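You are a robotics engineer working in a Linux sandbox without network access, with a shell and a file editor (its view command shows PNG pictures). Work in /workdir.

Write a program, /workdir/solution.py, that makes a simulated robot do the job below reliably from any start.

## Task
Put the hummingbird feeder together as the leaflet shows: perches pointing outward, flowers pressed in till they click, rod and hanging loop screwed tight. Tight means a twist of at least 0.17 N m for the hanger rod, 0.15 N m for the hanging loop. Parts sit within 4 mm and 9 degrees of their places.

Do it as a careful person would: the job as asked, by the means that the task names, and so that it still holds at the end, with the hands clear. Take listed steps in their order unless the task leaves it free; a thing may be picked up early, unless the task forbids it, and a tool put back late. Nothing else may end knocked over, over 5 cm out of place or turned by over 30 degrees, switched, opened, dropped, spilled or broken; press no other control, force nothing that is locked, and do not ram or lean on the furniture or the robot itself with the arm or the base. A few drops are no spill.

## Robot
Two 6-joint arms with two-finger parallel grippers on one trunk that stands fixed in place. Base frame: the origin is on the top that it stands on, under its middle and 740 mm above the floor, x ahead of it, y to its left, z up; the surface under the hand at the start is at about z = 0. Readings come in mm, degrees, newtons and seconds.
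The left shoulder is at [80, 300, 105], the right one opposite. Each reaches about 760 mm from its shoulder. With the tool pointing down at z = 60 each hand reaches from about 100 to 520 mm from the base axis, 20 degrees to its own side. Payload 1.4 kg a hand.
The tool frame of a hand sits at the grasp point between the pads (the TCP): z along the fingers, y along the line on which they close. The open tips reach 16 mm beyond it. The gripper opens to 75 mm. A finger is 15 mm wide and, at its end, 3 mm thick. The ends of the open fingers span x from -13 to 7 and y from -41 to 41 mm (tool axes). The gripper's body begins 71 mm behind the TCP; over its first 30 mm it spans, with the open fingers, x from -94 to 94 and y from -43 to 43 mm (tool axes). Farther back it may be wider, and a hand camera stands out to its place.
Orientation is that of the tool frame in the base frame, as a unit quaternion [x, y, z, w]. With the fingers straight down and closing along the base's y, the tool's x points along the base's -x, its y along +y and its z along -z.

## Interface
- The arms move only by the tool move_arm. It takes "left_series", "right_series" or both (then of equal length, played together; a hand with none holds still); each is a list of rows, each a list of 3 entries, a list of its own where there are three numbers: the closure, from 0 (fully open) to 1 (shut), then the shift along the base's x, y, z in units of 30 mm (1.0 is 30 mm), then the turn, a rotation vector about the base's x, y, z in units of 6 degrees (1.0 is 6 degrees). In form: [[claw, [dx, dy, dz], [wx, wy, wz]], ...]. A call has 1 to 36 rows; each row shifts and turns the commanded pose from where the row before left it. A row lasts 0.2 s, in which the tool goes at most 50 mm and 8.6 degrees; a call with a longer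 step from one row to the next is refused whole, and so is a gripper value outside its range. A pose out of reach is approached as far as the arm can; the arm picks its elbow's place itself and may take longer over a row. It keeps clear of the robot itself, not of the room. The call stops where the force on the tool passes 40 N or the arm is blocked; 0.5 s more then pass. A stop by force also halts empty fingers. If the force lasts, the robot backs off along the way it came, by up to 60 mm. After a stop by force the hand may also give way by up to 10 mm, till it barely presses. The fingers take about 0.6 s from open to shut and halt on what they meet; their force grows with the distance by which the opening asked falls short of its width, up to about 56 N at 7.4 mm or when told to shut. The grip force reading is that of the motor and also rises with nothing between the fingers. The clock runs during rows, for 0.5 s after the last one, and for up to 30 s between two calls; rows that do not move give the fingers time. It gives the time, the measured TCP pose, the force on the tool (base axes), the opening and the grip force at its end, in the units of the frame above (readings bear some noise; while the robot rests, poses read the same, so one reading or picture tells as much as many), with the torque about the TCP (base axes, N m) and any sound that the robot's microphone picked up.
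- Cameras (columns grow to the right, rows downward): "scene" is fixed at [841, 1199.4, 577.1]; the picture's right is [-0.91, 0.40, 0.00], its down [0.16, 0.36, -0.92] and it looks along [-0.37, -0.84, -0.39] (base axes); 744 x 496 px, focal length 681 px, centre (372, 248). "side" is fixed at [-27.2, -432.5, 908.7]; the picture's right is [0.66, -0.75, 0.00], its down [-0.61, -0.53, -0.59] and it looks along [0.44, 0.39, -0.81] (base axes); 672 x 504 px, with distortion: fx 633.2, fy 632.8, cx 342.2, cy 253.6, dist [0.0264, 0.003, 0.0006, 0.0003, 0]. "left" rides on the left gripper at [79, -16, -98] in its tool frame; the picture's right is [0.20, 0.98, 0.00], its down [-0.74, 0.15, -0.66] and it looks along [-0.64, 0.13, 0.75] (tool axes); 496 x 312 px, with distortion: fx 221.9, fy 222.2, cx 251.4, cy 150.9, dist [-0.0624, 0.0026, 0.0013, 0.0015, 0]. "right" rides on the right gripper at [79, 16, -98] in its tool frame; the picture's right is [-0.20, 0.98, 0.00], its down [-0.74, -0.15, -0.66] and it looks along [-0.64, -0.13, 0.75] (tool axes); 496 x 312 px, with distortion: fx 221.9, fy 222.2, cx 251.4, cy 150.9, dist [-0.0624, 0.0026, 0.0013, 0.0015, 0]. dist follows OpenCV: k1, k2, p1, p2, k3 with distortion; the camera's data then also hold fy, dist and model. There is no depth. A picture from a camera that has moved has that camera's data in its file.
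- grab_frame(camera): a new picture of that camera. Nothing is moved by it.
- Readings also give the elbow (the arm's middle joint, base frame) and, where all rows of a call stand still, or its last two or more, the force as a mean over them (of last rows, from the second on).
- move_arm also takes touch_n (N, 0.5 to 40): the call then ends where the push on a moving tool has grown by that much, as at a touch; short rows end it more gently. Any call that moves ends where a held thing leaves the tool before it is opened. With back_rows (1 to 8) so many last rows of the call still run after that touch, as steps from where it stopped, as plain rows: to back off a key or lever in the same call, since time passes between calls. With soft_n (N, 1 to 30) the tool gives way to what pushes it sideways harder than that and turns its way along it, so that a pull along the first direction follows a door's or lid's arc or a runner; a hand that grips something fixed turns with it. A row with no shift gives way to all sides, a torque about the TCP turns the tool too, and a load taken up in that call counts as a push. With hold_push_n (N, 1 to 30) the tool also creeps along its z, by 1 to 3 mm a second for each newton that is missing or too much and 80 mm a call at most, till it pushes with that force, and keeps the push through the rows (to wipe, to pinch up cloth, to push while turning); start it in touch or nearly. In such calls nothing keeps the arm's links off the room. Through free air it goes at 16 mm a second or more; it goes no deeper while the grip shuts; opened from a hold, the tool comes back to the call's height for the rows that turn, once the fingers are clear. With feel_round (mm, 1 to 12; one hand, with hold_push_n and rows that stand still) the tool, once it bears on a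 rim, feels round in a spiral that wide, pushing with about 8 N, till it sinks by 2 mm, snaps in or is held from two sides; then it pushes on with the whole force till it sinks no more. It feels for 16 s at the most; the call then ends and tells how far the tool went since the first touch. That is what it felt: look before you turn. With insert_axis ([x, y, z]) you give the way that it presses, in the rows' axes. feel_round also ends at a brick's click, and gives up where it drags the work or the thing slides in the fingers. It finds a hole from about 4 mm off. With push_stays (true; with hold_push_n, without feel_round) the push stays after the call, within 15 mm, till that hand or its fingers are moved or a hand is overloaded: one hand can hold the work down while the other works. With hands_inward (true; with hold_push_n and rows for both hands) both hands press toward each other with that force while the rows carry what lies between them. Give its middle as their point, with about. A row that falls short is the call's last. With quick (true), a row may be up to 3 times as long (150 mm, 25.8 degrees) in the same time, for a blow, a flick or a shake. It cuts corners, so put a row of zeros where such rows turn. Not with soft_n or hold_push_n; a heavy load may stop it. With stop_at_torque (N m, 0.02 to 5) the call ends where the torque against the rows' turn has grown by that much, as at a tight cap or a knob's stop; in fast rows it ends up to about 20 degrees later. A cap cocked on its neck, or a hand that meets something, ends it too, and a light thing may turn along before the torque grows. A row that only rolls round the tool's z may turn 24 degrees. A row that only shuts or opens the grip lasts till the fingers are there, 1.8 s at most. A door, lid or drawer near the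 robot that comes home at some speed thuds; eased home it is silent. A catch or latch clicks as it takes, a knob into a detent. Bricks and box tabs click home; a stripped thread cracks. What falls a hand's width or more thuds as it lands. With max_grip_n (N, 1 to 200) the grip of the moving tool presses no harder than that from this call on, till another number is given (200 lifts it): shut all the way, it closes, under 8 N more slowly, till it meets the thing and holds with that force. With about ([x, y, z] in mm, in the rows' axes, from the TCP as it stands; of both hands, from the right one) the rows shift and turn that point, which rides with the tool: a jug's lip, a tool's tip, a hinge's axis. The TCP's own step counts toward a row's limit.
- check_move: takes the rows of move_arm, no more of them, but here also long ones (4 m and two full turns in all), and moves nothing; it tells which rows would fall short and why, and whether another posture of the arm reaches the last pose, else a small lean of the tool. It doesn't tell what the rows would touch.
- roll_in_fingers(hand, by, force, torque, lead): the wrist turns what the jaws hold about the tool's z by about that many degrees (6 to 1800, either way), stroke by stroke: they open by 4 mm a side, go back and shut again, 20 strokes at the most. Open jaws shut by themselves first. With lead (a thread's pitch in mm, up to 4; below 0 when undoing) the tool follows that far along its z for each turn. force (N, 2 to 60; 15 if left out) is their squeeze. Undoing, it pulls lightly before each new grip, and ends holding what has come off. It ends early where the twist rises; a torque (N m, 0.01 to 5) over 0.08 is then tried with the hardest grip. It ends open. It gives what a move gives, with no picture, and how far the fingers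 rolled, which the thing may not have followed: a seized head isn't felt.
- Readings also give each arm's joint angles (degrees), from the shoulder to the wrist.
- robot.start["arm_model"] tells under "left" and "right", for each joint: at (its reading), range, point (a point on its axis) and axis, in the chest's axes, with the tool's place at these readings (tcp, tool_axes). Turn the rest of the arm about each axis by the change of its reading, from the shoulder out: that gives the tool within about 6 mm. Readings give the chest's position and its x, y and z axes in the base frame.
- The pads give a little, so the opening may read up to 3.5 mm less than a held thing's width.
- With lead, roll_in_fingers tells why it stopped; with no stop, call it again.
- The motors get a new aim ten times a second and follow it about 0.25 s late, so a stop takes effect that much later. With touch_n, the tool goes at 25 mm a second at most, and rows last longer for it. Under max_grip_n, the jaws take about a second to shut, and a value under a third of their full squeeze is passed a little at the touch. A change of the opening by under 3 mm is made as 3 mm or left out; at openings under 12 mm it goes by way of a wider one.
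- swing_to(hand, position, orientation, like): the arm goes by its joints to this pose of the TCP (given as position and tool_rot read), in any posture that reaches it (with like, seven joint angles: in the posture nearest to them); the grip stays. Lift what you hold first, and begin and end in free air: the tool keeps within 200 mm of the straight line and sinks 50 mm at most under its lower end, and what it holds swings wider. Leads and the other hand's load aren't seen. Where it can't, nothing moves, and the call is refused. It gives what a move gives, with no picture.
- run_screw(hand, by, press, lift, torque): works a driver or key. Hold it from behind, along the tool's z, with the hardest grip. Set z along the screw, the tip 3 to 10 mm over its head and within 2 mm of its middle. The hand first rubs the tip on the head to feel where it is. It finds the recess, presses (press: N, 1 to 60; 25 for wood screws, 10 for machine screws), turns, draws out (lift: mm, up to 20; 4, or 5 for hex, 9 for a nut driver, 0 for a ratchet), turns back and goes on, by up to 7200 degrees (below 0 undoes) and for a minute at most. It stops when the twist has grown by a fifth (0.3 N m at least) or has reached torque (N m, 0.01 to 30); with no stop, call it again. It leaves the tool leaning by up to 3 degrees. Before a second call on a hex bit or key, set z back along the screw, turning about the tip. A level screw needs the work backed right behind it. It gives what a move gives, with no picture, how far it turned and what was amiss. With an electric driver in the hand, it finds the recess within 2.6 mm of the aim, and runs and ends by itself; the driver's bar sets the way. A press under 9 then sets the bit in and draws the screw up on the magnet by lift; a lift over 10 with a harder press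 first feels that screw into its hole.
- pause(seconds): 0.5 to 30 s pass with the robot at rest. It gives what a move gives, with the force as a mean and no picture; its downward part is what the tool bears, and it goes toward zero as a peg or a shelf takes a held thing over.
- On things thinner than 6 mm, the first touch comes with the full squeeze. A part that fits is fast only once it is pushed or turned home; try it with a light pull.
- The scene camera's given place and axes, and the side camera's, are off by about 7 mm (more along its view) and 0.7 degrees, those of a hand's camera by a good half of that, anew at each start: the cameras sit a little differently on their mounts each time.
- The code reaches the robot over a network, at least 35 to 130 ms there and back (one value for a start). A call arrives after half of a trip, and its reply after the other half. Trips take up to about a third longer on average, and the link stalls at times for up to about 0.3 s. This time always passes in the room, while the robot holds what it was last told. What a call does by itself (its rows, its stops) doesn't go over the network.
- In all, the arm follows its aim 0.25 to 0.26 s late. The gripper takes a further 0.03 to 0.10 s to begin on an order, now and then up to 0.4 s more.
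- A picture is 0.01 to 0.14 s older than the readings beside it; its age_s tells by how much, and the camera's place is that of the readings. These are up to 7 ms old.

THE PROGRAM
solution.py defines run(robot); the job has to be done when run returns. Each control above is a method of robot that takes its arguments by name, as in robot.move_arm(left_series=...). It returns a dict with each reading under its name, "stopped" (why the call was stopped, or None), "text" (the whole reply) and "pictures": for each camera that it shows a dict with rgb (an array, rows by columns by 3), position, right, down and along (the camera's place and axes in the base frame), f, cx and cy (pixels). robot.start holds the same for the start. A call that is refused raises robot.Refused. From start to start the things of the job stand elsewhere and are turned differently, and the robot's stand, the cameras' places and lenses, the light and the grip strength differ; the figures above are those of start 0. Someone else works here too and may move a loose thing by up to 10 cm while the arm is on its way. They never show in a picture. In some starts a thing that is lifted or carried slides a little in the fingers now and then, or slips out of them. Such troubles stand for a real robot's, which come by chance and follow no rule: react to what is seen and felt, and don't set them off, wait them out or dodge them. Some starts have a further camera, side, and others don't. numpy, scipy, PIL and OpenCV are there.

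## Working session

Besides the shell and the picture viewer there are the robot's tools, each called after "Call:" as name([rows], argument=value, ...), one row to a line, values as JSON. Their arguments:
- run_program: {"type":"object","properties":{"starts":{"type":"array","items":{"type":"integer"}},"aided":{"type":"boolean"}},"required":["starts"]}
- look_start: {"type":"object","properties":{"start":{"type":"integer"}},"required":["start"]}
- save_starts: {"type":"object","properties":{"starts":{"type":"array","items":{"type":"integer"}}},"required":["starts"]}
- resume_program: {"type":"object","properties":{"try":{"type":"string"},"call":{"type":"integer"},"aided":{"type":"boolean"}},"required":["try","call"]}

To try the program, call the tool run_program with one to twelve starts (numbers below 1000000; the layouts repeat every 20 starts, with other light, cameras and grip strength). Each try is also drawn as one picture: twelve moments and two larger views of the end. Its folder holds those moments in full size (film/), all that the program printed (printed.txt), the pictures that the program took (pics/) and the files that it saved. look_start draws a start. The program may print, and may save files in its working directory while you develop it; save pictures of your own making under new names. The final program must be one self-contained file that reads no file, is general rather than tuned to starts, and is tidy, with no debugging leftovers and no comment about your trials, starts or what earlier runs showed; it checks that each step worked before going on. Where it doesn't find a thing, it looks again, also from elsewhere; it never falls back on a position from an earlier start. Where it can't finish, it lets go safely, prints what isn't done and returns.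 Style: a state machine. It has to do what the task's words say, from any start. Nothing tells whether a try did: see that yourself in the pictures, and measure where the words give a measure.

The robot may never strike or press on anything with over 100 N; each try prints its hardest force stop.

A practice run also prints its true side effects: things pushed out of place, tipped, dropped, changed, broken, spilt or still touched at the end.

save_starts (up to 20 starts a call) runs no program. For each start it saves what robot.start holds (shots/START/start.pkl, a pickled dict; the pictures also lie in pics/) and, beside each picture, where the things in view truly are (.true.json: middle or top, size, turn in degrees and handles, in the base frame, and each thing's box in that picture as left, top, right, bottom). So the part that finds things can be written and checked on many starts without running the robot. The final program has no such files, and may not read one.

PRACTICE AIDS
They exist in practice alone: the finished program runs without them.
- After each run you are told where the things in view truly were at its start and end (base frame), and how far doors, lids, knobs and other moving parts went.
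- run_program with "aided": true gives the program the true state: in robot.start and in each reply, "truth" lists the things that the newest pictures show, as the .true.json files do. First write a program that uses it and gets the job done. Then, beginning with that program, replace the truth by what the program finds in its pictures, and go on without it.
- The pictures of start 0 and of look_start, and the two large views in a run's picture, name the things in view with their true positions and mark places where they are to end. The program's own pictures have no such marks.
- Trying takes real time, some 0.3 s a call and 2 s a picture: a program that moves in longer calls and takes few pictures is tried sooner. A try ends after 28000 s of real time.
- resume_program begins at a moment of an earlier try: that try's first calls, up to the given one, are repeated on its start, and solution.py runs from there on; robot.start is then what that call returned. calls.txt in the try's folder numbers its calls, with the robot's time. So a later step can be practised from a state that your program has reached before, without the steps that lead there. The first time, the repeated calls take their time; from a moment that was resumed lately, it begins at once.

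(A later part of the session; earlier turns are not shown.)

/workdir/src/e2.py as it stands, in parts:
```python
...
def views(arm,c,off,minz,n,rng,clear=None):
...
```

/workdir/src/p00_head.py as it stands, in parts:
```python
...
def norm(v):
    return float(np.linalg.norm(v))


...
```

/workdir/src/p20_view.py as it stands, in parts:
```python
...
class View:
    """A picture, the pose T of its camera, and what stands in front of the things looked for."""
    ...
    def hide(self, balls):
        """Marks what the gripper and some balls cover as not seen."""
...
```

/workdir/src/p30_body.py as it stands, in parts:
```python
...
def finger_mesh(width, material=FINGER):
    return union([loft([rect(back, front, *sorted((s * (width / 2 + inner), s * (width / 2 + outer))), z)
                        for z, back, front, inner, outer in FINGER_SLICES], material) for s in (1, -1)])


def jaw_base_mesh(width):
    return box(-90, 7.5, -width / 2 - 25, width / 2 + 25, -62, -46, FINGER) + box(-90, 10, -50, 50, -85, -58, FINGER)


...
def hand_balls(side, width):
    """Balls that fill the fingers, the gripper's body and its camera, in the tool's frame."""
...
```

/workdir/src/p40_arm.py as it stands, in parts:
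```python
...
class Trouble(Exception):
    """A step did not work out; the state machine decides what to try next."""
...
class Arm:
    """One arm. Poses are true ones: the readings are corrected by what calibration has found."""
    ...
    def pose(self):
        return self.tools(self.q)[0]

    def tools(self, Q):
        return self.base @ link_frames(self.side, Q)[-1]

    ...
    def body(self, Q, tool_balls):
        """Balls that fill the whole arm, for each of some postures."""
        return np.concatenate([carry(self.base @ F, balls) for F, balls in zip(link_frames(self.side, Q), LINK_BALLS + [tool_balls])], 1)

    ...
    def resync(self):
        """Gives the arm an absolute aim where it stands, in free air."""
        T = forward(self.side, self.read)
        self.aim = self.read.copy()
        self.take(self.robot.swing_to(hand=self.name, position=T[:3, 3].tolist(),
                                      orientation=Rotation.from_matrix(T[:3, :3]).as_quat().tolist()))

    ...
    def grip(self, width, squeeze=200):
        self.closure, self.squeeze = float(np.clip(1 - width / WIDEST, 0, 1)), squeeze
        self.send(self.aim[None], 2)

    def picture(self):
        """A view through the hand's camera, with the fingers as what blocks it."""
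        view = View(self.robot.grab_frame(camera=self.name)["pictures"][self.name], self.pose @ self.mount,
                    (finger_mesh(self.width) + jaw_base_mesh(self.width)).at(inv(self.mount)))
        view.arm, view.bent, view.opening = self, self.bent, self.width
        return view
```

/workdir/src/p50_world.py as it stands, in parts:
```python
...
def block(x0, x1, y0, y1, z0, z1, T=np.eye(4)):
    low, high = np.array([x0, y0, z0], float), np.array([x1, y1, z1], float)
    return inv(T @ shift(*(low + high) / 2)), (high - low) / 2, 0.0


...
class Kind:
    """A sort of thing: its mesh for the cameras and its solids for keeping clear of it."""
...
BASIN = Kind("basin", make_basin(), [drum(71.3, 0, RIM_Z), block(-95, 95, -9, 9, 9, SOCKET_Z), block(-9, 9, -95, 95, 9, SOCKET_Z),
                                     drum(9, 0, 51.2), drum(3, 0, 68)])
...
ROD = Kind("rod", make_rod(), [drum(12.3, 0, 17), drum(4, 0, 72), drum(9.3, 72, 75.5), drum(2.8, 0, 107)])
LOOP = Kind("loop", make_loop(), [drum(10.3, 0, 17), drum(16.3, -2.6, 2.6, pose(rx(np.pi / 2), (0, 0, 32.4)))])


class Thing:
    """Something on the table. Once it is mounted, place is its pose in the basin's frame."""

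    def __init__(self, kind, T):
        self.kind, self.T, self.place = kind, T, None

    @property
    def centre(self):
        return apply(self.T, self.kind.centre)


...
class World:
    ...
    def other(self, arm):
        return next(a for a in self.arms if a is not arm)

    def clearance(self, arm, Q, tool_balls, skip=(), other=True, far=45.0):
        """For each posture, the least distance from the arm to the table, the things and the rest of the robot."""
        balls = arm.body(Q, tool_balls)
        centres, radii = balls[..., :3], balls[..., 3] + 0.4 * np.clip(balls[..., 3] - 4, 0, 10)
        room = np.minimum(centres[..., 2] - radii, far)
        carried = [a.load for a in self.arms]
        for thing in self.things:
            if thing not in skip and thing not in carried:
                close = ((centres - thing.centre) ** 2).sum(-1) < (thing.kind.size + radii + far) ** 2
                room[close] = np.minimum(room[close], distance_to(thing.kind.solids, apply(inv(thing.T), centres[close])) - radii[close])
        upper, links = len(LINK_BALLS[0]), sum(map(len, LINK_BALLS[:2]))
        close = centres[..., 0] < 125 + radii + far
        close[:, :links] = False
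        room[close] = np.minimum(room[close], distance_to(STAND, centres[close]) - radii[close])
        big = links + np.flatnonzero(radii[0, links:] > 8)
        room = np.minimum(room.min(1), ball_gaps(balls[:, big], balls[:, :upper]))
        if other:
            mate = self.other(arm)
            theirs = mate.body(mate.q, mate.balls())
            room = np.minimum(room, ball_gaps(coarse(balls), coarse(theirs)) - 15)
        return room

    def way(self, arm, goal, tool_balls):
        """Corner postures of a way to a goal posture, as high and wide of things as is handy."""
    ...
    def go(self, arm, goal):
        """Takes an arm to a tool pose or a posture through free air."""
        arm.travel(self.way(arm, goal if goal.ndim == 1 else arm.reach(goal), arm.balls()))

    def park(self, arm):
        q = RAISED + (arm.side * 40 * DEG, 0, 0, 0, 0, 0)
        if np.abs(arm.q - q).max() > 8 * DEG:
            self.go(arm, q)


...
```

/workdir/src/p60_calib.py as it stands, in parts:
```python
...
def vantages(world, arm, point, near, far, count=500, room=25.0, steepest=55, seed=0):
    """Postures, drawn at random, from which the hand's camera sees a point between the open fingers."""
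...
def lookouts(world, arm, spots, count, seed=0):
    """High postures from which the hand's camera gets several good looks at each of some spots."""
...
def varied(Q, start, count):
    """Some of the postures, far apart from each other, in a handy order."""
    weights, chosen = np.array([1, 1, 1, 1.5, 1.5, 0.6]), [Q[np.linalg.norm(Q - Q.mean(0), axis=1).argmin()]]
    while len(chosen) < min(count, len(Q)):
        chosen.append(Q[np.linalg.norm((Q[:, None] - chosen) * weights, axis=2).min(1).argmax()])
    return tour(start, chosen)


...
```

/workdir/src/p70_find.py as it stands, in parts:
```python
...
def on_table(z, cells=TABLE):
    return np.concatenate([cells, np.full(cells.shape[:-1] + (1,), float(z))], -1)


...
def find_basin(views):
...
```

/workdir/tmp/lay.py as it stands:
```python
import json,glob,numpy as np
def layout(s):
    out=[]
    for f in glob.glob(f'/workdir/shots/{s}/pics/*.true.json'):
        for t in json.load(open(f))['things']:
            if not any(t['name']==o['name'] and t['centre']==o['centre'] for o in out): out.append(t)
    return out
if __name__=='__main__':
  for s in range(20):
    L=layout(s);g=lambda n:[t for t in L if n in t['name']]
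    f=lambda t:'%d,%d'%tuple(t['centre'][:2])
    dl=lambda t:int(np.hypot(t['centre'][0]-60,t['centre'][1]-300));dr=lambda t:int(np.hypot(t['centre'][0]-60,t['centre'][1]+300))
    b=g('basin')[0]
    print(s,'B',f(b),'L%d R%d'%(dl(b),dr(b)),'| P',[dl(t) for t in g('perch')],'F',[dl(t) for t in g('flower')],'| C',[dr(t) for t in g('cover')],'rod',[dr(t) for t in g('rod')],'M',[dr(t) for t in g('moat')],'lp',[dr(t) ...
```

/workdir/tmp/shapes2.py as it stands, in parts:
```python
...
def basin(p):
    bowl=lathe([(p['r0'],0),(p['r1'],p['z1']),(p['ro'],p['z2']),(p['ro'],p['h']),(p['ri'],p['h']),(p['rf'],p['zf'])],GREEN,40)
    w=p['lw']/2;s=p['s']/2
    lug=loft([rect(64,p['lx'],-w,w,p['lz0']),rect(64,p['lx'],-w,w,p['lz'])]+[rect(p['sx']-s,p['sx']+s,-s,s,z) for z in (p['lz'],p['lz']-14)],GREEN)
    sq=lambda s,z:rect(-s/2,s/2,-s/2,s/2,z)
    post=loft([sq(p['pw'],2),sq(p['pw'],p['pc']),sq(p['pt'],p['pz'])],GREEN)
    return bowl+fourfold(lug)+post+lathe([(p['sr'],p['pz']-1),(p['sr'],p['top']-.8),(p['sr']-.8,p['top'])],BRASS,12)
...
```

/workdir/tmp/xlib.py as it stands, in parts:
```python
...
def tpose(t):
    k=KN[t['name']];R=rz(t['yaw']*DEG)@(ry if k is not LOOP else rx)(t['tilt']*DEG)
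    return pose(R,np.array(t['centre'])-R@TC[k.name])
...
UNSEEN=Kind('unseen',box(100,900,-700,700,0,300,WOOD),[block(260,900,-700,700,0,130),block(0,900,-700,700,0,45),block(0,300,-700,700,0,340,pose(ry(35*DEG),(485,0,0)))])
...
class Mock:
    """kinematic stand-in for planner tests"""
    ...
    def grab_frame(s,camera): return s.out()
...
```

```bash
cd /workdir; cat > tmp/q2.py <<'E'
from lay import *
for n in ('flower','perch','loop','moat','cover','rod'):
    L=[(s,t) for s in range(20) for t in layout(s) if n in t['name']]
    from collections import Counter
    print(n,len(L),sorted(Counter((round(t['tilt']),round(t['centre'][2])) for s,t in L).items()))
    c=np.array([t['centre'] for s,t in L]);print('   x',c[:,0].min(),c[:,0].max(),'y',c[:,1].min(),c[:,1].max(), 'x>440:',[(s,t['centre'][:2]) for s,t in L if t['centre'][0]>480])
print([(s,t['centre'][:2],t['yaw']) for s in range(20) for t in layout(s) if 'leaf' in t['name']])
print(set(t['name'] for s in range(20) for t in layout(s)))
E
cd tmp; python q2.py; cat mont.py
```

```text
flower 80 [((0, 11), 67), ((42, 10), 9), ((47, 11), 2), ((180, 11), 2)]
   x 189.0 529.0 y -122.0 573.0 x>440: [(0, [502.0, 318.0]), (1, [529.0, 104.0]), (1, [528.0, -77.0]), (4, [525.0, 198.0]), (4, [482.0, 150.0]), (4, [503.0, 277.0]), (4, [503.0, -122.0]), (6, [485.0, 4.0]), (6, [497.0, 304.0]), (7, [513.0, 491.0]), (7, [496.0, 239.0]), (8, [499.0, 123.0]), (9, [511.0, 481.0]), (9, [513.0, 408.0]), (10, [500.0, 214.0]), (10, [527.0, 53.0]), (14, [498.0, 278.0]), (16, [511.0, 370.0]), (17, [487.0, 289.0]), (18, [490.0, 113.0]), (19, [482.0, 239.0])]
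perch 80 [((2, 15), 2), ((24, 19), 1), ((37, 6), 72), ((75, 12), 2), ((90, 14), 2), ((175, 15), 1)]
   x 106.0 593.0 y -107.0 629.0 x>440: [(0, [593.0, 464.0]), (0, [498.0, 214.0]), (1, [522.0, 197.0]), (4, [503.0, 67.0]), (4, [490.0, -7.0]), (5, [487.0, 278.0]), (6, [488.0, 157.0]), (7, [532.0, 353.0]), (8, [503.0, 353.0]), (8, [530.0, 527.0]), (9, [504.0, 294.0]), (11, [527.0, 326.0]), (13, [532.0, 156.0]), (13, [527.0, 30.0]), (14, [556.0, 315.0]), (14, [581.0, 441.0]), (18, [496.0, 338.0]), (18, [565.0, 201.0])]
loop 20 [((80, 14), 1), ((101, 8), 17), ((102, 7), 1), ((103, 19), 1)]
   x 235.0 564.0 y -475.0 -124.0 x>440: [(0, [510.0, -124.0]), (4, [535.0, -457.0]), (6, [546.0, -397.0]), (9, [518.0, -240.0]), (13, [550.0, -475.0]), (16, [564.0, -284.0]), (18, [556.0, -391.0]), (19, [498.0, -257.0])]
moat 20 [((0, 10), 16), ((0, 22), 1), ((15, 16), 1), ((18, 17), 1), ((25, 19), 1)]
   x 209.0 550.0 y -551.0 -116.0 x>440: [(0, [504.0, -377.0]), (3, [529.0, -478.0]), (4, [505.0, -196.0]), (6, [502.0, -250.0]), (7, [519.0, -274.0]), (10, [540.0, -313.0]), (12, [500.0, -134.0]), (14, [506.0, -355.0]), (16, [550.0, -387.0])]
cover 20 [((0, 10), 20)]
   x 164.0 307.0 y -449.0 -61.0 x>440: []
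rod 20 [((0, 66), 20)]
   x 420.0 470.0 y -410.0 -60.0 x>440: []
[(0, [672.0, 12.0], -92.0), (1, [666.0, -94.0], -92.0), (2, [626.0, -65.0], -88.0), (3, [669.0, -3.0], -94.0), (4, [655.0, -160.0], -91.0), (5, [668.0, 95.0], -95.0), (6, [658.0, 2.0], -89.0), (7, [644.0, 66.0], -90.0), (10, [672.0, -31.0], -90.0), (11, [588.0, 52.0], -88.0), (12, [620.0, 158.0], -87.0), (14, [639.0, -13.0], -92.0), (15, [590.0, -29.0], -91.0), (16, [660.0, -22.0], -90.0), (17, [604.0, -73.0], -96.0), (18, [609.0, -86.0], -89.0), (19, [677.0, -102.0], -90.0)]
{'hanging loop', 'leaflet', 'feeder cover', 'hanger rod', 'ant moat', 'bird perch', 'feeding flower', 'feeder basin'}
import sys,cv2,numpy as np
def mont(files,out,cols=3,size=None,labels=None):
    ims=[]
    for i,f in enumerate(files):
        im=cv2.imread(f) if isinstance(f,str) else f
        if im is None: continue
        if size: 
            s=min(size[0]/im.shape[1],size[1]/im.shape[0]); im=cv2.resize(im,None,fx=s,fy=s,interpolation=cv2.INTER_CUBIC if s>1 else cv2.INTER_AREA)
        im=im.copy()
        if labels: cv2.putText(im,str(labels[i]),(3,14),0,0.5,(255,0,255),1)
        ims.append(im)
    H=max(i.shape[0] for i in ims);W=max(i.shape[1] for i in ims)
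    rows=(len(ims)+cols-1)//cols
    M=np.zeros((rows*H,cols*W,3),np.uint8)
    for k,im in enumerate(ims):
        M[(k//cols)*H:(k//cols)*H+im.shape[0],(k%cols)*W:(k%cols)*W+im.shape[1]]=im
    cv2.imwrite(out,M)
if __name__=='__main__':
    import os
    out=sys.argv[1];cols=int(sys.argv[2]);sc=float(sys.argv[3]);fs=sys.argv[4:]
    im=cv2.imread(fs[0])
    mont(fs,out,cols,(int(im.shape[1]*sc),int(im.shape[0]*sc)),[os.path.basename(f) for f in fs])
```

```bash
cd /workdir; python - <<'E'
import re
s=open('src/p40_arm.py').read()
old=s[s.index('    def picture(self):'):]
new='''    def picture(self):
        view = View(self.robot.grab_frame(camera=self.name)["pictures"][self.name])
        view.arm, view.bent, view.opening = self, self.bent, self.width
        return view
'''
s=s.replace(old,new);open('src/p40_arm.py','w').write(s)
s=open('src/p50_world.py').read()
s=s.replace('''    def clearance(self''','''    def look(self, arm):
        """A view through an arm's camera."""
        view = arm.picture()
        view.mate = self.other(arm).bent
        return self.frame(view)

    def frame(self, view):
        """Works out where a view was taken from and what of the robot is in its way."""
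        arm, mate = view.arm, self.other(view.arm)
        view.T = arm.tools(view.bent + arm.offsets)[0] @ arm.mount
        view.blockers = (finger_mesh(view.opening) + jaw_base_mesh(view.opening)).at(inv(arm.mount))
        own = arm.body(view.bent + arm.offsets, np.zeros((0, 4)))[0, :sum(map(len, LINK_BALLS[:2]))]
        view.hide(np.vstack([own, mate.body(view.mate + mate.offsets, hand_balls(mate.side, WIDEST))[0]]))
        return view

    def clearance(self''')
s=s.replace('''class Thing:''','''UNSEEN = Kind("whatever has not been looked at", box(100, 900, -700, 700, 0, 300, WOOD),
              [block(0, 900, -700, 700, 0, 45), block(260, 900, -700, 700, 0, 130),
               block(0, 300, -700, 700, 0, 340, pose(ry(35 * DEG), (485, 0, 0)))])


class Thing:''').replace('''(0, 0, 32.4)))])


UNSEEN''','''(0, 0, 32.4)))])
UNSEEN''')
open('src/p50_world.py','w').write(s)
s=open('tmp/xlib.py').read()
s=re.sub(r'\nUNSEEN=Kind.*','',s);open('tmp/xlib.py','w').write(s)
E
cat > src/p90_job.py <<'E'
# ---------------------------------------------------------------- the job
class Job:
    """The state machine: each state does one step, checks it and returns the next state."""

    def __init__(self, robot):
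        self.robot = robot
        self.arms = [Arm(robot, name) for name in SIDES]
        self.world = World(self.arms)
        self.world.things.append(Thing(UNSEEN, np.eye(4)))
        self.views, self.rounds = [], 0
        self.basin = None

    def survey(self, spots, count):
        """Looks down on some spots of the table with each arm that is near enough."""
        self.rounds += 1
        for arm in self.arms:
            near = spots[np.linalg.norm(spots[:, :2] - (60, 300 * arm.side), axis=1) < 660]
            if len(near):
                self.world.park(self.world.other(arm))
                for q in lookouts(self.world, arm, near, count, self.rounds):
                    self.world.go(arm, q)
                    self.views.append(self.world.look(arm))

    def begin(self):
        for arm in self.arms:
            arm.resync()
            arm.grip(WIDEST)
        return self.look_round

    def look_round(self):
        self.survey(on_table(10, TABLE[10::10, 10::10]).reshape(-1, 3), 6)
        T = find_basin(self.views)
        if T is None:
            raise Trouble("the basin is not in sight")
        self.basin = Thing(BASIN, T)
        return self.calibrate_arms

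    def calibrate_arms(self):
        """Looks at the basin from all round and learns from that where hands and cameras truly are."""
        for arm in reversed(self.arms):
            self.world.park(self.world.other(arm))
            for q in varied(vantages(self.world, arm, self.basin.centre, 200, 340, 2000, 30, seed=self.rounds), arm.q, 8):
                self.world.go(arm, q)
                self.views.append(self.world.look(arm))
        return None
E
cat > solution.py <<'E'
import sys;sys.path.insert(0,'/workdir/tmp')
from xlib import *
def dump(job,name='v.pkl'):
    pickle.dump([dict(side=v.arm.side,bent=v.bent,opening=v.opening,mate=v.mate,pic=dict(rgb=v.rgb.astype(np.uint8),f=v.focal[0],fy=v.focal[1],cx=v.centre[0]+.5,cy=v.centre[1]+.5,dist=v.dist)) for v in job.views],open(name,'wb'))
def run(robot):
    job=Job(robot);state=job.begin
    try:
        while state:
            n=state.__name__;state=state();print(n,job.arms[0].reply['clock'],job.arms[1].reply['clock'],len(job.views))
    finally: dump(job)
    print(job.basin.T[:2,3])
E
cat > tmp/t2.py <<'E'
import sys;sys.path.insert(0,'/workdir')
from solution import *
os.chdir('/workdir/tmp')
for s in range(20):
    job=Job(Mock(s));t=time.time()
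    try:
        job.begin();job.survey(on_table(10, TABLE[10::10, 10::10]).reshape(-1, 3), 6)
        job.basin=Thing(BASIN,tpose([t for t in layout(s) if 'basin' in t['name']][0]));job.calibrate_arms()
    except Trouble as e: print(e)
    print(s,len(job.views),round(job.robot.r['clock']),round(time.time()-t,1),job.robot.start['left_position'],job.robot.start['right_position'])
E
python tmp/t2.py
```

```text
0 28 173 1.2 [397.3, 294.4, 114.2] [398.2, -295.0, 122.1]
1 28 161 1.2 [397.4, 294.3, 114.6] [398.3, -294.8, 122.1]
2 28 187 1.2 [397.6, 294.9, 115.9] [397.8, -294.7, 123.0]
3 28 161 1.1 [398.0, 294.2, 115.8] [398.1, -295.1, 122.8]
4 28 168 1.2 [397.9, 294.2, 126.1] [398.8, -295.7, 126.5]
5 28 187 1.2 [397.1, 293.8, 114.0] [398.2, -294.9, 121.7]
6 28 185 1.2 [397.5, 295.2, 114.5] [398.2, -295.1, 122.1]
7 28 184 1.4 [397.4, 294.6, 114.3] [398.0, -294.9, 121.7]
8 28 174 1.2 [260.8, 474.4, 114.0] [398.1, -294.7, 122.4]
9 28 163 1.1 [234.2, 497.1, 114.7] [398.2, -295.1, 122.2]
10 28 178 1.1 [397.9, 294.4, 109.6] [398.1, -295.3, 121.8]
11 28 202 1.3 [397.4, 294.1, 116.6] [398.3, -295.3, 123.8]
12 28 180 1.2 [397.0, 294.2, 116.3] [397.9, -294.2, 123.1]
13 28 158 1.1 [397.2, 294.6, 114.3] [177.7, -530.5, 122.2]
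14 28 185 1.2 [398.6, 294.4, 110.7] [397.3, -294.6, 121.9]
15 28 180 1.2 [398.1, 294.3, 122.7] [397.5, -294.3, 122.8]
16 28 184 1.2 [398.5, 294.0, 115.1] [398.0, -294.2, 121.9]
17 28 178 1.4 [397.9, 294.6, 114.2] [397.4, -295.6, 121.9]
18 28 188 1.2 [397.5, 294.2, 114.1] [398.8, -294.9, 121.9]
19 28 174 1.2 [397.4, 294.2, 113.2] [398.2, -295.5, 121.9]
```

Call:
run_program(starts=[0,1,2,3,4,5,6,7,8,9], aided=true)

```text
start 0: the program ran to its end; ended at 179 s after 71 calls; force stops 0; side effects: none; picture: runs/033_start0/film.png
truly, at the start (base frame, mm): feeder basin middle [428.0, 37.0, 34.0], turned -9.0 degrees; feeder cover middle [224.0, -247.0, 10.0], turned -66.0 degrees; bird perch middle [593.0, 464.0, 6.0], turned 56.0 degrees; bird perch middle [498.0, 214.0, 6.0], turned 81.0 degrees; bird perch middle [168.0, 180.0, 6.0], turned 112.0 degrees; bird perch middle [178.0, 259.0, 6.0], turned 154.0 degrees; ant moat middle [504.0, -377.0, 16.0], turned 89.0 degrees; feeding flower middle [265.0, 126.0, 11.0], turned -150.0 degrees; feeding flower middle [234.0, 53.0, 11.0], turned -84.0 degrees; feeding flower middle [502.0, 318.0, 11.0], turned -155.0 degrees; feeding flower middle [275.0, 313.0, 11.0], turned -56.0 degrees; hanger rod middle [470.0, -210.0, 66.0], turned -90.0 degrees; hanging loop middle [510.0, -124.0, 8.0], turned 135.0 degrees; leaflet middle [672.0, 12.0, 133.0], turned -92.0 degrees
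truly, at the end (base frame, mm): feeder basin middle [428.0, 37.0, 34.0], turned -9.0 degrees; feeder cover middle [224.0, -247.0, 10.0], turned -66.0 degrees; bird perch middle [593.0, 464.0, 6.0], turned 56.0 degrees; bird perch middle [498.0, 214.0, 6.0], turned 81.0 degrees; bird perch middle [168.0, 180.0, 6.0], turned 112.0 degrees; bird perch middle [178.0, 259.0, 6.0], turned 154.0 degrees; ant moat middle [504.0, -377.0, 16.0], turned 89.0 degrees; feeding flower middle [265.0, 126.0, 11.0], turned -150.0 degrees; feeding flower middle [234.0, 53.0, 11.0], turned -84.0 degrees; feeding flower middle [502.0, 318.0, 11.0], turned -155.0 degrees; feeding flower middle [275.0, 313.0, 11.0], turned -56.0 degrees; hanger rod middle [470.0, -210.0, 66.0], turned -90.0 degrees; hanging loop middle [510.0, -124.0, 8.0], turned 135.0 degrees; leaflet middle [672.0, 12.0, 133.0], turned -92.0 degrees
begin 1.9 3.8 0
look_round 48.0 83.1 12
calibrate_arms 178.8 129.4 28
[420.38  53.61]

start 1: the program ran to its end; ended at 182 s after 70 calls; force stops 0; side effects: none; picture: runs/033_start1/film.png
truly, at the start (base frame, mm): feeder basin middle [325.0, -72.0, 34.0], turned 67.0 degrees; feeder cover middle [203.0, -449.0, 10.0], turned -150.0 degrees; bird perch middle [228.0, 289.0, 6.0], turned -80.0 degrees; bird perch middle [274.0, 398.0, 6.0], turned 45.0 degrees; bird perch middle [522.0, 197.0, 6.0], turned 1.0 degrees; bird perch middle [163.0, 100.0, 6.0], turned -171.0 degrees; ant moat middle [451.0, -491.0, 10.0], turned 80.0 degrees; feeding flower middle [529.0, 104.0, 11.0], turned 122.0 degrees; feeding flower middle [305.0, 122.0, 10.0], turned 5.0 degrees; feeding flower middle [528.0, -77.0, 11.0], turned -158.0 degrees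; feeding flower middle [433.0, 323.0, 10.0], turned 93.0 degrees; hanger rod middle [470.0, -310.0, 66.0], turned -90.0 degrees; hanging loop middle [235.0, -253.0, 8.0], turned -92.0 degrees; leaflet middle [666.0, -94.0, 133.0], turned -92.0 degrees
truly, at the end (base frame, mm): feeder basin middle [325.0, -72.0, 34.0], turned 67.0 degrees; feeder cover middle [203.0, -449.0, 10.0], turned -150.0 degrees; bird perch middle [228.0, 289.0, 6.0], turned -80.0 degrees; bird perch middle [274.0, 398.0, 6.0], turned 45.0 degrees; bird perch middle [522.0, 197.0, 6.0], turned 1.0 degrees; bird perch middle [163.0, 100.0, 6.0], turned -171.0 degrees; ant moat middle [451.0, -491.0, 10.0], turned 80.0 degrees; feeding flower middle [529.0, 104.0, 11.0], turned 122.0 degrees; feeding flower middle [305.0, 122.0, 10.0], turned 5.0 degrees; feeding flower middle [528.0, -77.0, 11.0], turned -158.0 degrees; feeding flower middle [433.0, 323.0, 10.0], turned 93.0 degrees; hanger rod middle [470.0, -310.0, 66.0], turned -90.0 degrees; hanging loop middle [235.0, -253.0, 8.0], turned -92.0 degrees; leaflet middle [666.0, -94.0, 133.0], turned -92.0 degrees
begin 2.0 4.0 0
look_round 48.6 83.9 12
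calibrate_arms 181.8 142.9 28
[324.18 -76.58]

start 2: the program ran to its end; ended at 215 s after 73 calls; force stops 0; side effects: none; picture: runs/033_start2/film.png
truly, at the start (base frame, mm): feeder basin middle [208.0, -33.0, 34.0], turned 5.0 degrees; feeder cover middle [218.0, -325.0, 10.0], turned 163.0 degrees; bird perch middle [119.0, 124.0, 6.0], turned -77.0 degrees; bird perch middle [386.0, 364.0, 15.0], turned -78.0 degrees; bird perch middle [213.0, 309.0, 6.0], turned 79.0 degrees; bird perch middle [241.0, 408.0, 6.0], turned -162.0 degrees; ant moat middle [457.0, -468.0, 10.0], turned -112.0 degrees; feeding flower middle [459.0, 81.0, 11.0], turned -107.0 degrees; feeding flower middle [428.0, 306.0, 11.0], turned -18.0 degrees; feeding flower middle [424.0, -9.0, 11.0], turned -142.0 degrees; feeding flower middle [437.0, -87.0, 11.0], turned -159.0 degrees; hanger rod middle [420.0, -260.0, 66.0], turned -90.0 degrees; hanging loop middle [354.0, -272.0, 8.0], turned -83.0 degrees; leaflet middle [626.0, -65.0, 133.0], turned -88.0 degrees
truly, at the end (base frame, mm): feeder basin middle [208.0, -33.0, 34.0], turned 5.0 degrees; feeder cover middle [218.0, -325.0, 10.0], turned 163.0 degrees; bird perch middle [119.0, 124.0, 6.0], turned -77.0 degrees; bird perch middle [386.0, 364.0, 15.0], turned -78.0 degrees; bird perch middle [213.0, 309.0, 6.0], turned 79.0 degrees; bird perch middle [241.0, 408.0, 6.0], turned -162.0 degrees; ant moat middle [457.0, -468.0, 10.0], turned -112.0 degrees; feeding flower middle [459.0, 81.0, 11.0], turned -107.0 degrees; feeding flower middle [428.0, 306.0, 11.0], turned -18.0 degrees; feeding flower middle [424.0, -9.0, 11.0], turned -142.0 degrees; feeding flower middle [437.0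, -87.0, 11.0], turned -159.0 degrees; hanger rod middle [420.0, -260.0, 66.0], turned -90.0 degrees; hanging loop middle [354.0, -272.0, 8.0], turned -83.0 degrees
begin 1.9 3.9 0
look_round 48.0 82.9 12
calibrate_arms 214.4 155.0 28
[205.9  -44.23]

start 3: the program ran to its end; ended at 163 s after 68 calls; force stops 0; side effects: none; picture: runs/033_start3/film.png
truly, at the start (base frame, mm): feeder basin middle [417.0, -127.0, 34.0], turned 173.0 degrees; feeder cover middle [297.0, -401.0, 10.0], turned 176.0 degrees; bird perch middle [156.0, 252.0, 6.0], turned -139.0 degrees; bird perch middle [172.0, 192.0, 6.0], turned 65.0 degrees; bird perch middle [333.0, 72.0, 14.0], turned -18.0 degrees; bird perch middle [224.0, -67.0, 6.0], turned 135.0 degrees; ant moat middle [529.0, -478.0, 10.0], turned 34.0 degrees; feeding flower middle [475.0, 303.0, 11.0], turned -72.0 degrees; feeding flower middle [465.0, 161.0, 11.0], turned 39.0 degrees; feeding flower middle [463.0, 59.0, 11.0], turned 14.0 degrees; feeding flower middle [217.0, 37.0, 11.0], turned -5.0 degrees; hanger rod middle [470.0, -310.0, 66.0], turned -90.0 degrees; hanging loop middle [248.0, -168.0, 8.0], turned -12.0 degrees; leaflet middle [669.0, -3.0, 133.0], turned -94.0 degrees
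truly, at the end (base frame, mm): feeder basin middle [417.0, -127.0, 34.0], turned 173.0 degrees; feeder cover middle [297.0, -401.0, 10.0], turned 176.0 degrees; bird perch middle [156.0, 252.0, 6.0], turned -139.0 degrees; bird perch middle [172.0, 192.0, 6.0], turned 65.0 degrees; bird perch middle [333.0, 72.0, 14.0], turned -18.0 degrees; bird perch middle [224.0, -67.0, 6.0], turned 135.0 degrees; ant moat middle [529.0, -478.0, 10.0], turned 34.0 degrees; feeding flower middle [475.0, 303.0, 11.0], turned -72.0 degrees; feeding flower middle [465.0, 161.0, 11.0], turned 39.0 degrees; feeding flower middle [463.0, 59.0, 11.0], turned 14.0 degrees; feeding flower middle [217.0, 37.0, 11.0], turned -5.0 degrees; hanger rod middle [470.0, -310.0, 66.0], turned -90.0 degrees; hanging loop middle [248.0, -168.0, 8.0], turned -12.0 degrees; leaflet middle [669.0, -3.0, 133.0], turned -94.0 degrees
begin 1.9 3.8 0
look_round 47.9 82.6 12
calibrate_arms 162.7 122.5 28
[ 412.42 -128.38]

start 4: the program ran to its end; ended at 175 s after 69 calls; force stops 0; side effects: none; picture: runs/033_start4/film.png
truly, at the start (base frame, mm): feeder basin middle [324.0, -87.0, 34.0], turned 7.0 degrees; feeder cover middle [202.0, -304.0, 10.0], turned 90.0 degrees; bird perch middle [503.0, 67.0, 6.0], turned -151.0 degrees; bird perch middle [264.0, 358.0, 6.0], turned 180.0 degrees; bird perch middle [490.0, -7.0, 6.0], turned 98.0 degrees; bird perch middle [299.0, 132.0, 6.0], turned -35.0 degrees; ant moat middle [505.0, -196.0, 10.0], turned -24.0 degrees; feeding flower middle [525.0, 198.0, 11.0], turned 73.0 degrees; feeding flower middle [482.0, 150.0, 10.0], turned 69.0 degrees; feeding flower middle [503.0, 277.0, 11.0], turned 158.0 degrees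; feeding flower middle [503.0, -122.0, 11.0], turned 173.0 degrees; hanger rod middle [470.0, -310.0, 66.0], turned -90.0 degrees; hanging loop middle [535.0, -457.0, 8.0], turned -141.0 degrees; leaflet middle [655.0, -160.0, 133.0], turned -91.0 degrees
truly, at the end (base frame, mm): feeder basin middle [324.0, -87.0, 34.0], turned 7.0 degrees; feeder cover middle [202.0, -304.0, 10.0], turned 90.0 degrees; bird perch middle [503.0, 67.0, 6.0], turned -151.0 degrees; bird perch middle [264.0, 358.0, 6.0], turned 180.0 degrees; bird perch middle [490.0, -7.0, 6.0], turned 98.0 degrees; bird perch middle [299.0, 132.0, 6.0], turned -35.0 degrees; ant moat middle [505.0, -196.0, 10.0], turned -24.0 degrees; feeding flower middle [525.0, 198.0, 11.0], turned 73.0 degrees; feeding flower middle [482.0, 150.0, 10.0], turned 69.0 degrees; feeding flower middle [503.0, 277.0, 11.0], turned 158.0 degrees; feeding flower middle [503.0, -122.0, 11.0], turned 173.0 degrees; hanger rod middle [470.0, -310.0, 66.0], turned -90.0 degrees; hanging loop middle [535.0, -457.0, 8.0], turned -141.0 degrees; leaflet middle [655.0, -160.0, 133.0], turned -91.0 degrees
begin 1.9 3.9 0
look_round 47.0 82.2 12
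calibrate_arms 174.7 135.3 28
[327.63 -87.71]

start 5: the program ran to its end; ended at 195 s after 72 calls; force stops 0; side effects: none; picture: runs/033_start5/film.png
truly, at the start (base frame, mm): feeder basin middle [413.0, 41.0, 34.0], turned -87.0 degrees; feeder cover middle [196.0, -75.0, 10.0], turned 156.0 degrees; bird perch middle [173.0, 216.0, 6.0], turned -86.0 degrees; bird perch middle [487.0, 278.0, 6.0], turned 153.0 degrees; bird perch middle [255.0, 100.0, 6.0], turned 28.0 degrees; bird perch middle [304.0, 228.0, 15.0], turned 17.0 degrees; ant moat middle [429.0, -136.0, 10.0], turned -144.0 degrees; feeding flower middle [231.0, 169.0, 11.0], turned 93.0 degrees; feeding flower middle [434.0, 438.0, 11.0], turned 146.0 degrees; feeding flower middle [278.0, 337.0, 11.0], turned 141.0 degrees; feeding flower middle [275.0, 401.0, 11.0], turned 22.0 degrees; hanger rod middle [470.0, -210.0, 66.0], turned -90.0 degrees; hanging loop middle [402.0, -362.0, 8.0], turned 140.0 degrees; leaflet middle [668.0, 95.0, 133.0], turned -95.0 degrees
truly, at the end (base frame, mm): feeder basin middle [413.0, 41.0, 34.0], turned -87.0 degrees; feeder cover middle [196.0, -75.0, 10.0], turned 156.0 degrees; bird perch middle [173.0, 216.0, 6.0], turned -86.0 degrees; bird perch middle [487.0, 278.0, 6.0], turned 153.0 degrees; bird perch middle [255.0, 100.0, 6.0], turned 28.0 degrees; bird perch middle [304.0, 228.0, 15.0], turned 17.0 degrees; ant moat middle [429.0, -136.0, 10.0], turned -144.0 degrees; feeding flower middle [231.0, 169.0, 11.0], turned 93.0 degrees; feeding flower middle [434.0, 438.0, 11.0], turned 146.0 degrees; feeding flower middle [278.0, 337.0, 11.0], turned 141.0 degrees; feeding flower middle [275.0, 401.0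, 11.0], turned 22.0 degrees; hanger rod middle [470.0, -210.0, 66.0], turned -90.0 degrees; hanging loop middle [402.0, -362.0, 8.0], turned 140.0 degrees; leaflet middle [668.0, 95.0, 133.0], turned -95.0 degrees
begin 2.0 4.0 0
look_round 49.2 85.1 12
calibrate_arms 194.7 144.5 28
[412.3  38.4]

start 6: the program ran to its end; ended at 203 s after 72 calls; force stops 0; side effects: none; picture: runs/033_start6/film.png
truly, at the start (base frame, mm): feeder basin middle [300.0, -100.0, 34.0], turned -179.0 degrees; feeder cover middle [298.0, -327.0, 10.0], turned 166.0 degrees; bird perch middle [161.0, 143.0, 6.0], turned -176.0 degrees; bird perch middle [290.0, 375.0, 6.0], turned 138.0 degrees; bird perch middle [488.0, 157.0, 6.0], turned 40.0 degrees; bird perch middle [286.0, 261.0, 6.0], turned 100.0 degrees; ant moat middle [502.0, -250.0, 10.0], turned 60.0 degrees; feeding flower middle [485.0, 4.0, 11.0], turned 46.0 degrees; feeding flower middle [401.0, 48.0, 11.0], turned -66.0 degrees; feeding flower middle [497.0, 304.0, 11.0], turned -63.0 degrees; feeding flower middle [310.0, 87.0, 11.0], turned -53.0 degrees; hanger rod middle [470.0, -310.0, 66.0], turned -90.0 degrees; hanging loop middle [546.0, -397.0, 8.0], turned -120.0 degrees; leaflet middle [658.0, 2.0, 133.0], turned -89.0 degrees
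truly, at the end (base frame, mm): feeder basin middle [300.0, -100.0, 34.0], turned -179.0 degrees; feeder cover middle [298.0, -327.0, 10.0], turned 166.0 degrees; bird perch middle [161.0, 143.0, 6.0], turned -176.0 degrees; bird perch middle [290.0, 375.0, 6.0], turned 138.0 degrees; bird perch middle [488.0, 157.0, 6.0], turned 40.0 degrees; ant moat middle [502.0, -250.0, 10.0], turned 60.0 degrees; feeding flower middle [485.0, 4.0, 11.0], turned 46.0 degrees; feeding flower middle [401.0, 48.0, 11.0], turned -66.0 degrees; feeding flower middle [497.0, 304.0, 11.0], turned -63.0 degrees; feeding flower middle [310.0, 87.0, 11.0], turned -53.0 degrees; hanger rod middle [470.0, -310.0, 66.0], turned -90.0 degrees; hanging loop middle [546.0, -397.0, 8.0], turned -120.0 degrees
begin 2.1 4.2 0
look_round 50.0 86.5 12
calibrate_arms 202.9 153.2 28
[299.18 -90.19]

start 7: the program ran to its end; ended at 186 s after 71 calls; force stops 0; side effects: none; picture: runs/033_start7/film.png
truly, at the start (base frame, mm): feeder basin middle [229.0, 106.0, 34.0], turned -77.0 degrees; feeder cover middle [242.0, -192.0, 10.0], turned -103.0 degrees; bird perch middle [197.0, 482.0, 6.0], turned -45.0 degrees; bird perch middle [305.0, 435.0, 14.0], turned 36.0 degrees; bird perch middle [199.0, 349.0, 6.0], turned -47.0 degrees; bird perch middle [532.0, 353.0, 6.0], turned 47.0 degrees; ant moat middle [519.0, -274.0, 10.0], turned 115.0 degrees; feeding flower middle [513.0, 491.0, 11.0], turned -102.0 degrees; feeding flower middle [363.0, 538.0, 11.0], turned 62.0 degrees; feeding flower middle [385.0, 159.0, 11.0], turned 6.0 degrees; feeding flower middle [496.0, 239.0, 11.0], turned 144.0 degrees; hanger rod middle [470.0, -110.0, 66.0], turned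 -90.0 degrees; hanging loop middle [425.0, -279.0, 8.0], turned 1.0 degrees; leaflet middle [644.0, 66.0, 133.0], turned -90.0 degrees
truly, at the end (base frame, mm): feeder basin middle [229.0, 106.0, 34.0], turned -77.0 degrees; feeder cover middle [242.0, -192.0, 10.0], turned -103.0 degrees; bird perch middle [197.0, 482.0, 6.0], turned -45.0 degrees; bird perch middle [305.0, 435.0, 14.0], turned 36.0 degrees; bird perch middle [199.0, 349.0, 6.0], turned -47.0 degrees; bird perch middle [532.0, 353.0, 6.0], turned 47.0 degrees; ant moat middle [519.0, -274.0, 10.0], turned 115.0 degrees; feeding flower middle [513.0, 491.0, 11.0], turned -102.0 degrees; feeding flower middle [363.0, 538.0, 11.0], turned 62.0 degrees; feeding flower middle [385.0, 159.0, 11.0], turned 6.0 degrees; feeding flower middle [496.0, 239.0, 11.0], turned 144.0 degrees; hanger rod middle [470.0, -110.0, 66.0], turned -90.0 degrees; hanging loop middle [425.0, -279.0, 8.0], turned 1.0 degrees
begin 1.9 3.9 0
look_round 48.2 83.4 12
calibrate_arms 186.2 139.1 28
[229.93  97.26]

start 8: the program ran to its end; ended at 195 s after 73 calls; force stops 0; side effects: none; picture: runs/033_start8/film.png
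truly, at the start (base frame, mm): feeder basin middle [312.0, 68.0, 34.0], turned -101.0 degrees; feeder cover middle [224.0, -230.0, 10.0], turned 126.0 degrees; bird perch middle [454.0, 269.0, 12.0], turned 91.0 degrees; bird perch middle [291.0, 238.0, 6.0], turned -132.0 degrees; bird perch middle [503.0, 353.0, 6.0], turned 143.0 degrees; bird perch middle [530.0, 527.0, 6.0], turned 15.0 degrees; ant moat middle [427.0, -197.0, 17.0], turned -11.0 degrees; feeding flower middle [357.0, 573.0, 11.0], turned 13.0 degrees; feeding flower middle [474.0, 413.0, 11.0], turned -131.0 degrees; feeding flower middle [499.0, 123.0, 11.0], turned -33.0 degrees; feeding flower middle [247.0, 432.0, 11.0], turned 10.0 degrees; hanger rod middle [470.0, -110.0, 66.0], turned -90.0 degrees; hanging loop middle [464.0, -294.0, 8.0], turned 105.0 degrees
truly, at the end (base frame, mm): feeder basin middle [312.0, 68.0, 34.0], turned -101.0 degrees; feeder cover middle [224.0, -230.0, 10.0], turned 126.0 degrees; bird perch middle [454.0, 269.0, 12.0], turned 91.0 degrees; bird perch middle [291.0, 238.0, 6.0], turned -132.0 degrees; bird perch middle [503.0, 353.0, 6.0], turned 143.0 degrees; bird perch middle [530.0, 527.0, 6.0], turned 15.0 degrees; ant moat middle [427.0, -197.0, 17.0], turned -11.0 degrees; feeding flower middle [357.0, 573.0, 11.0], turned 13.0 degrees; feeding flower middle [474.0, 413.0, 11.0], turned -131.0 degrees; feeding flower middle [499.0, 123.0, 11.0], turned -33.0 degrees; feeding flower middle [247.0, 432.0, 11.0], turned 10.0 degrees; hanger rod middle [470.0, -110.0, 66.0], turned -90.0 degrees; hanging loop middle [464.0, -294.0, 8.0], turned 105.0 degrees
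begin 2.0 4.1 0
look_round 44.4 80.0 12
calibrate_arms 194.4 137.2 28
[309.51  67.24]

start 9: the program ran to its end; ended at 177 s after 70 calls; force stops 0; side effects: none; picture: runs/033_start9/film.png
truly, at the start (base frame, mm): feeder basin middle [377.0, 90.0, 34.0], turned 89.0 degrees; feeder cover middle [173.0, -69.0, 10.0], turned -95.0 degrees; bird perch middle [373.0, 220.0, 6.0], turned -90.0 degrees; bird perch middle [504.0, 294.0, 6.0], turned 101.0 degrees; bird perch middle [249.0, 360.0, 6.0], turned 50.0 degrees; bird perch middle [416.0, 610.0, 6.0], turned -6.0 degrees; ant moat middle [436.0, -209.0, 19.0], turned 89.0 degrees; feeding flower middle [266.0, 508.0, 11.0], turned 95.0 degrees; feeding flower middle [511.0, 481.0, 11.0], turned 64.0 degrees; feeding flower middle [513.0, 408.0, 11.0], turned -173.0 degrees; feeding flower middle [308.0, 237.0, 11.0], turned -174.0 degrees; hanger rod middle [470.0, -110.0, 66.0], turned -90.0 degrees; hanging loop middle [518.0, -240.0, 8.0], turned -114.0 degrees
truly, at the end (base frame, mm): feeder basin middle [377.0, 90.0, 34.0], turned 89.0 degrees; feeder cover middle [173.0, -69.0, 10.0], turned -95.0 degrees; bird perch middle [373.0, 220.0, 6.0], turned -90.0 degrees; bird perch middle [504.0, 294.0, 6.0], turned 101.0 degrees; bird perch middle [249.0, 360.0, 6.0], turned 50.0 degrees; bird perch middle [416.0, 610.0, 6.0], turned -6.0 degrees; ant moat middle [436.0, -209.0, 19.0], turned 89.0 degrees; feeding flower middle [266.0, 508.0, 11.0], turned 95.0 degrees; feeding flower middle [511.0, 481.0, 11.0], turned 64.0 degrees; feeding flower middle [513.0, 408.0, 11.0], turned -173.0 degrees; feeding flower middle [308.0, 237.0, 11.0], turned -174.0 degrees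; hanger rod middle [470.0, -110.0, 66.0], turned -90.0 degrees; hanging loop middle [518.0, -240.0, 8.0], turned -114.0 degrees; leaflet middle [665.0, 106.0, 133.0], turned -92.0 degrees
begin 1.9 3.9 0
look_round 43.4 78.3 12
calibrate_arms 177.2 131.5 28
[357.48  94.11]
```

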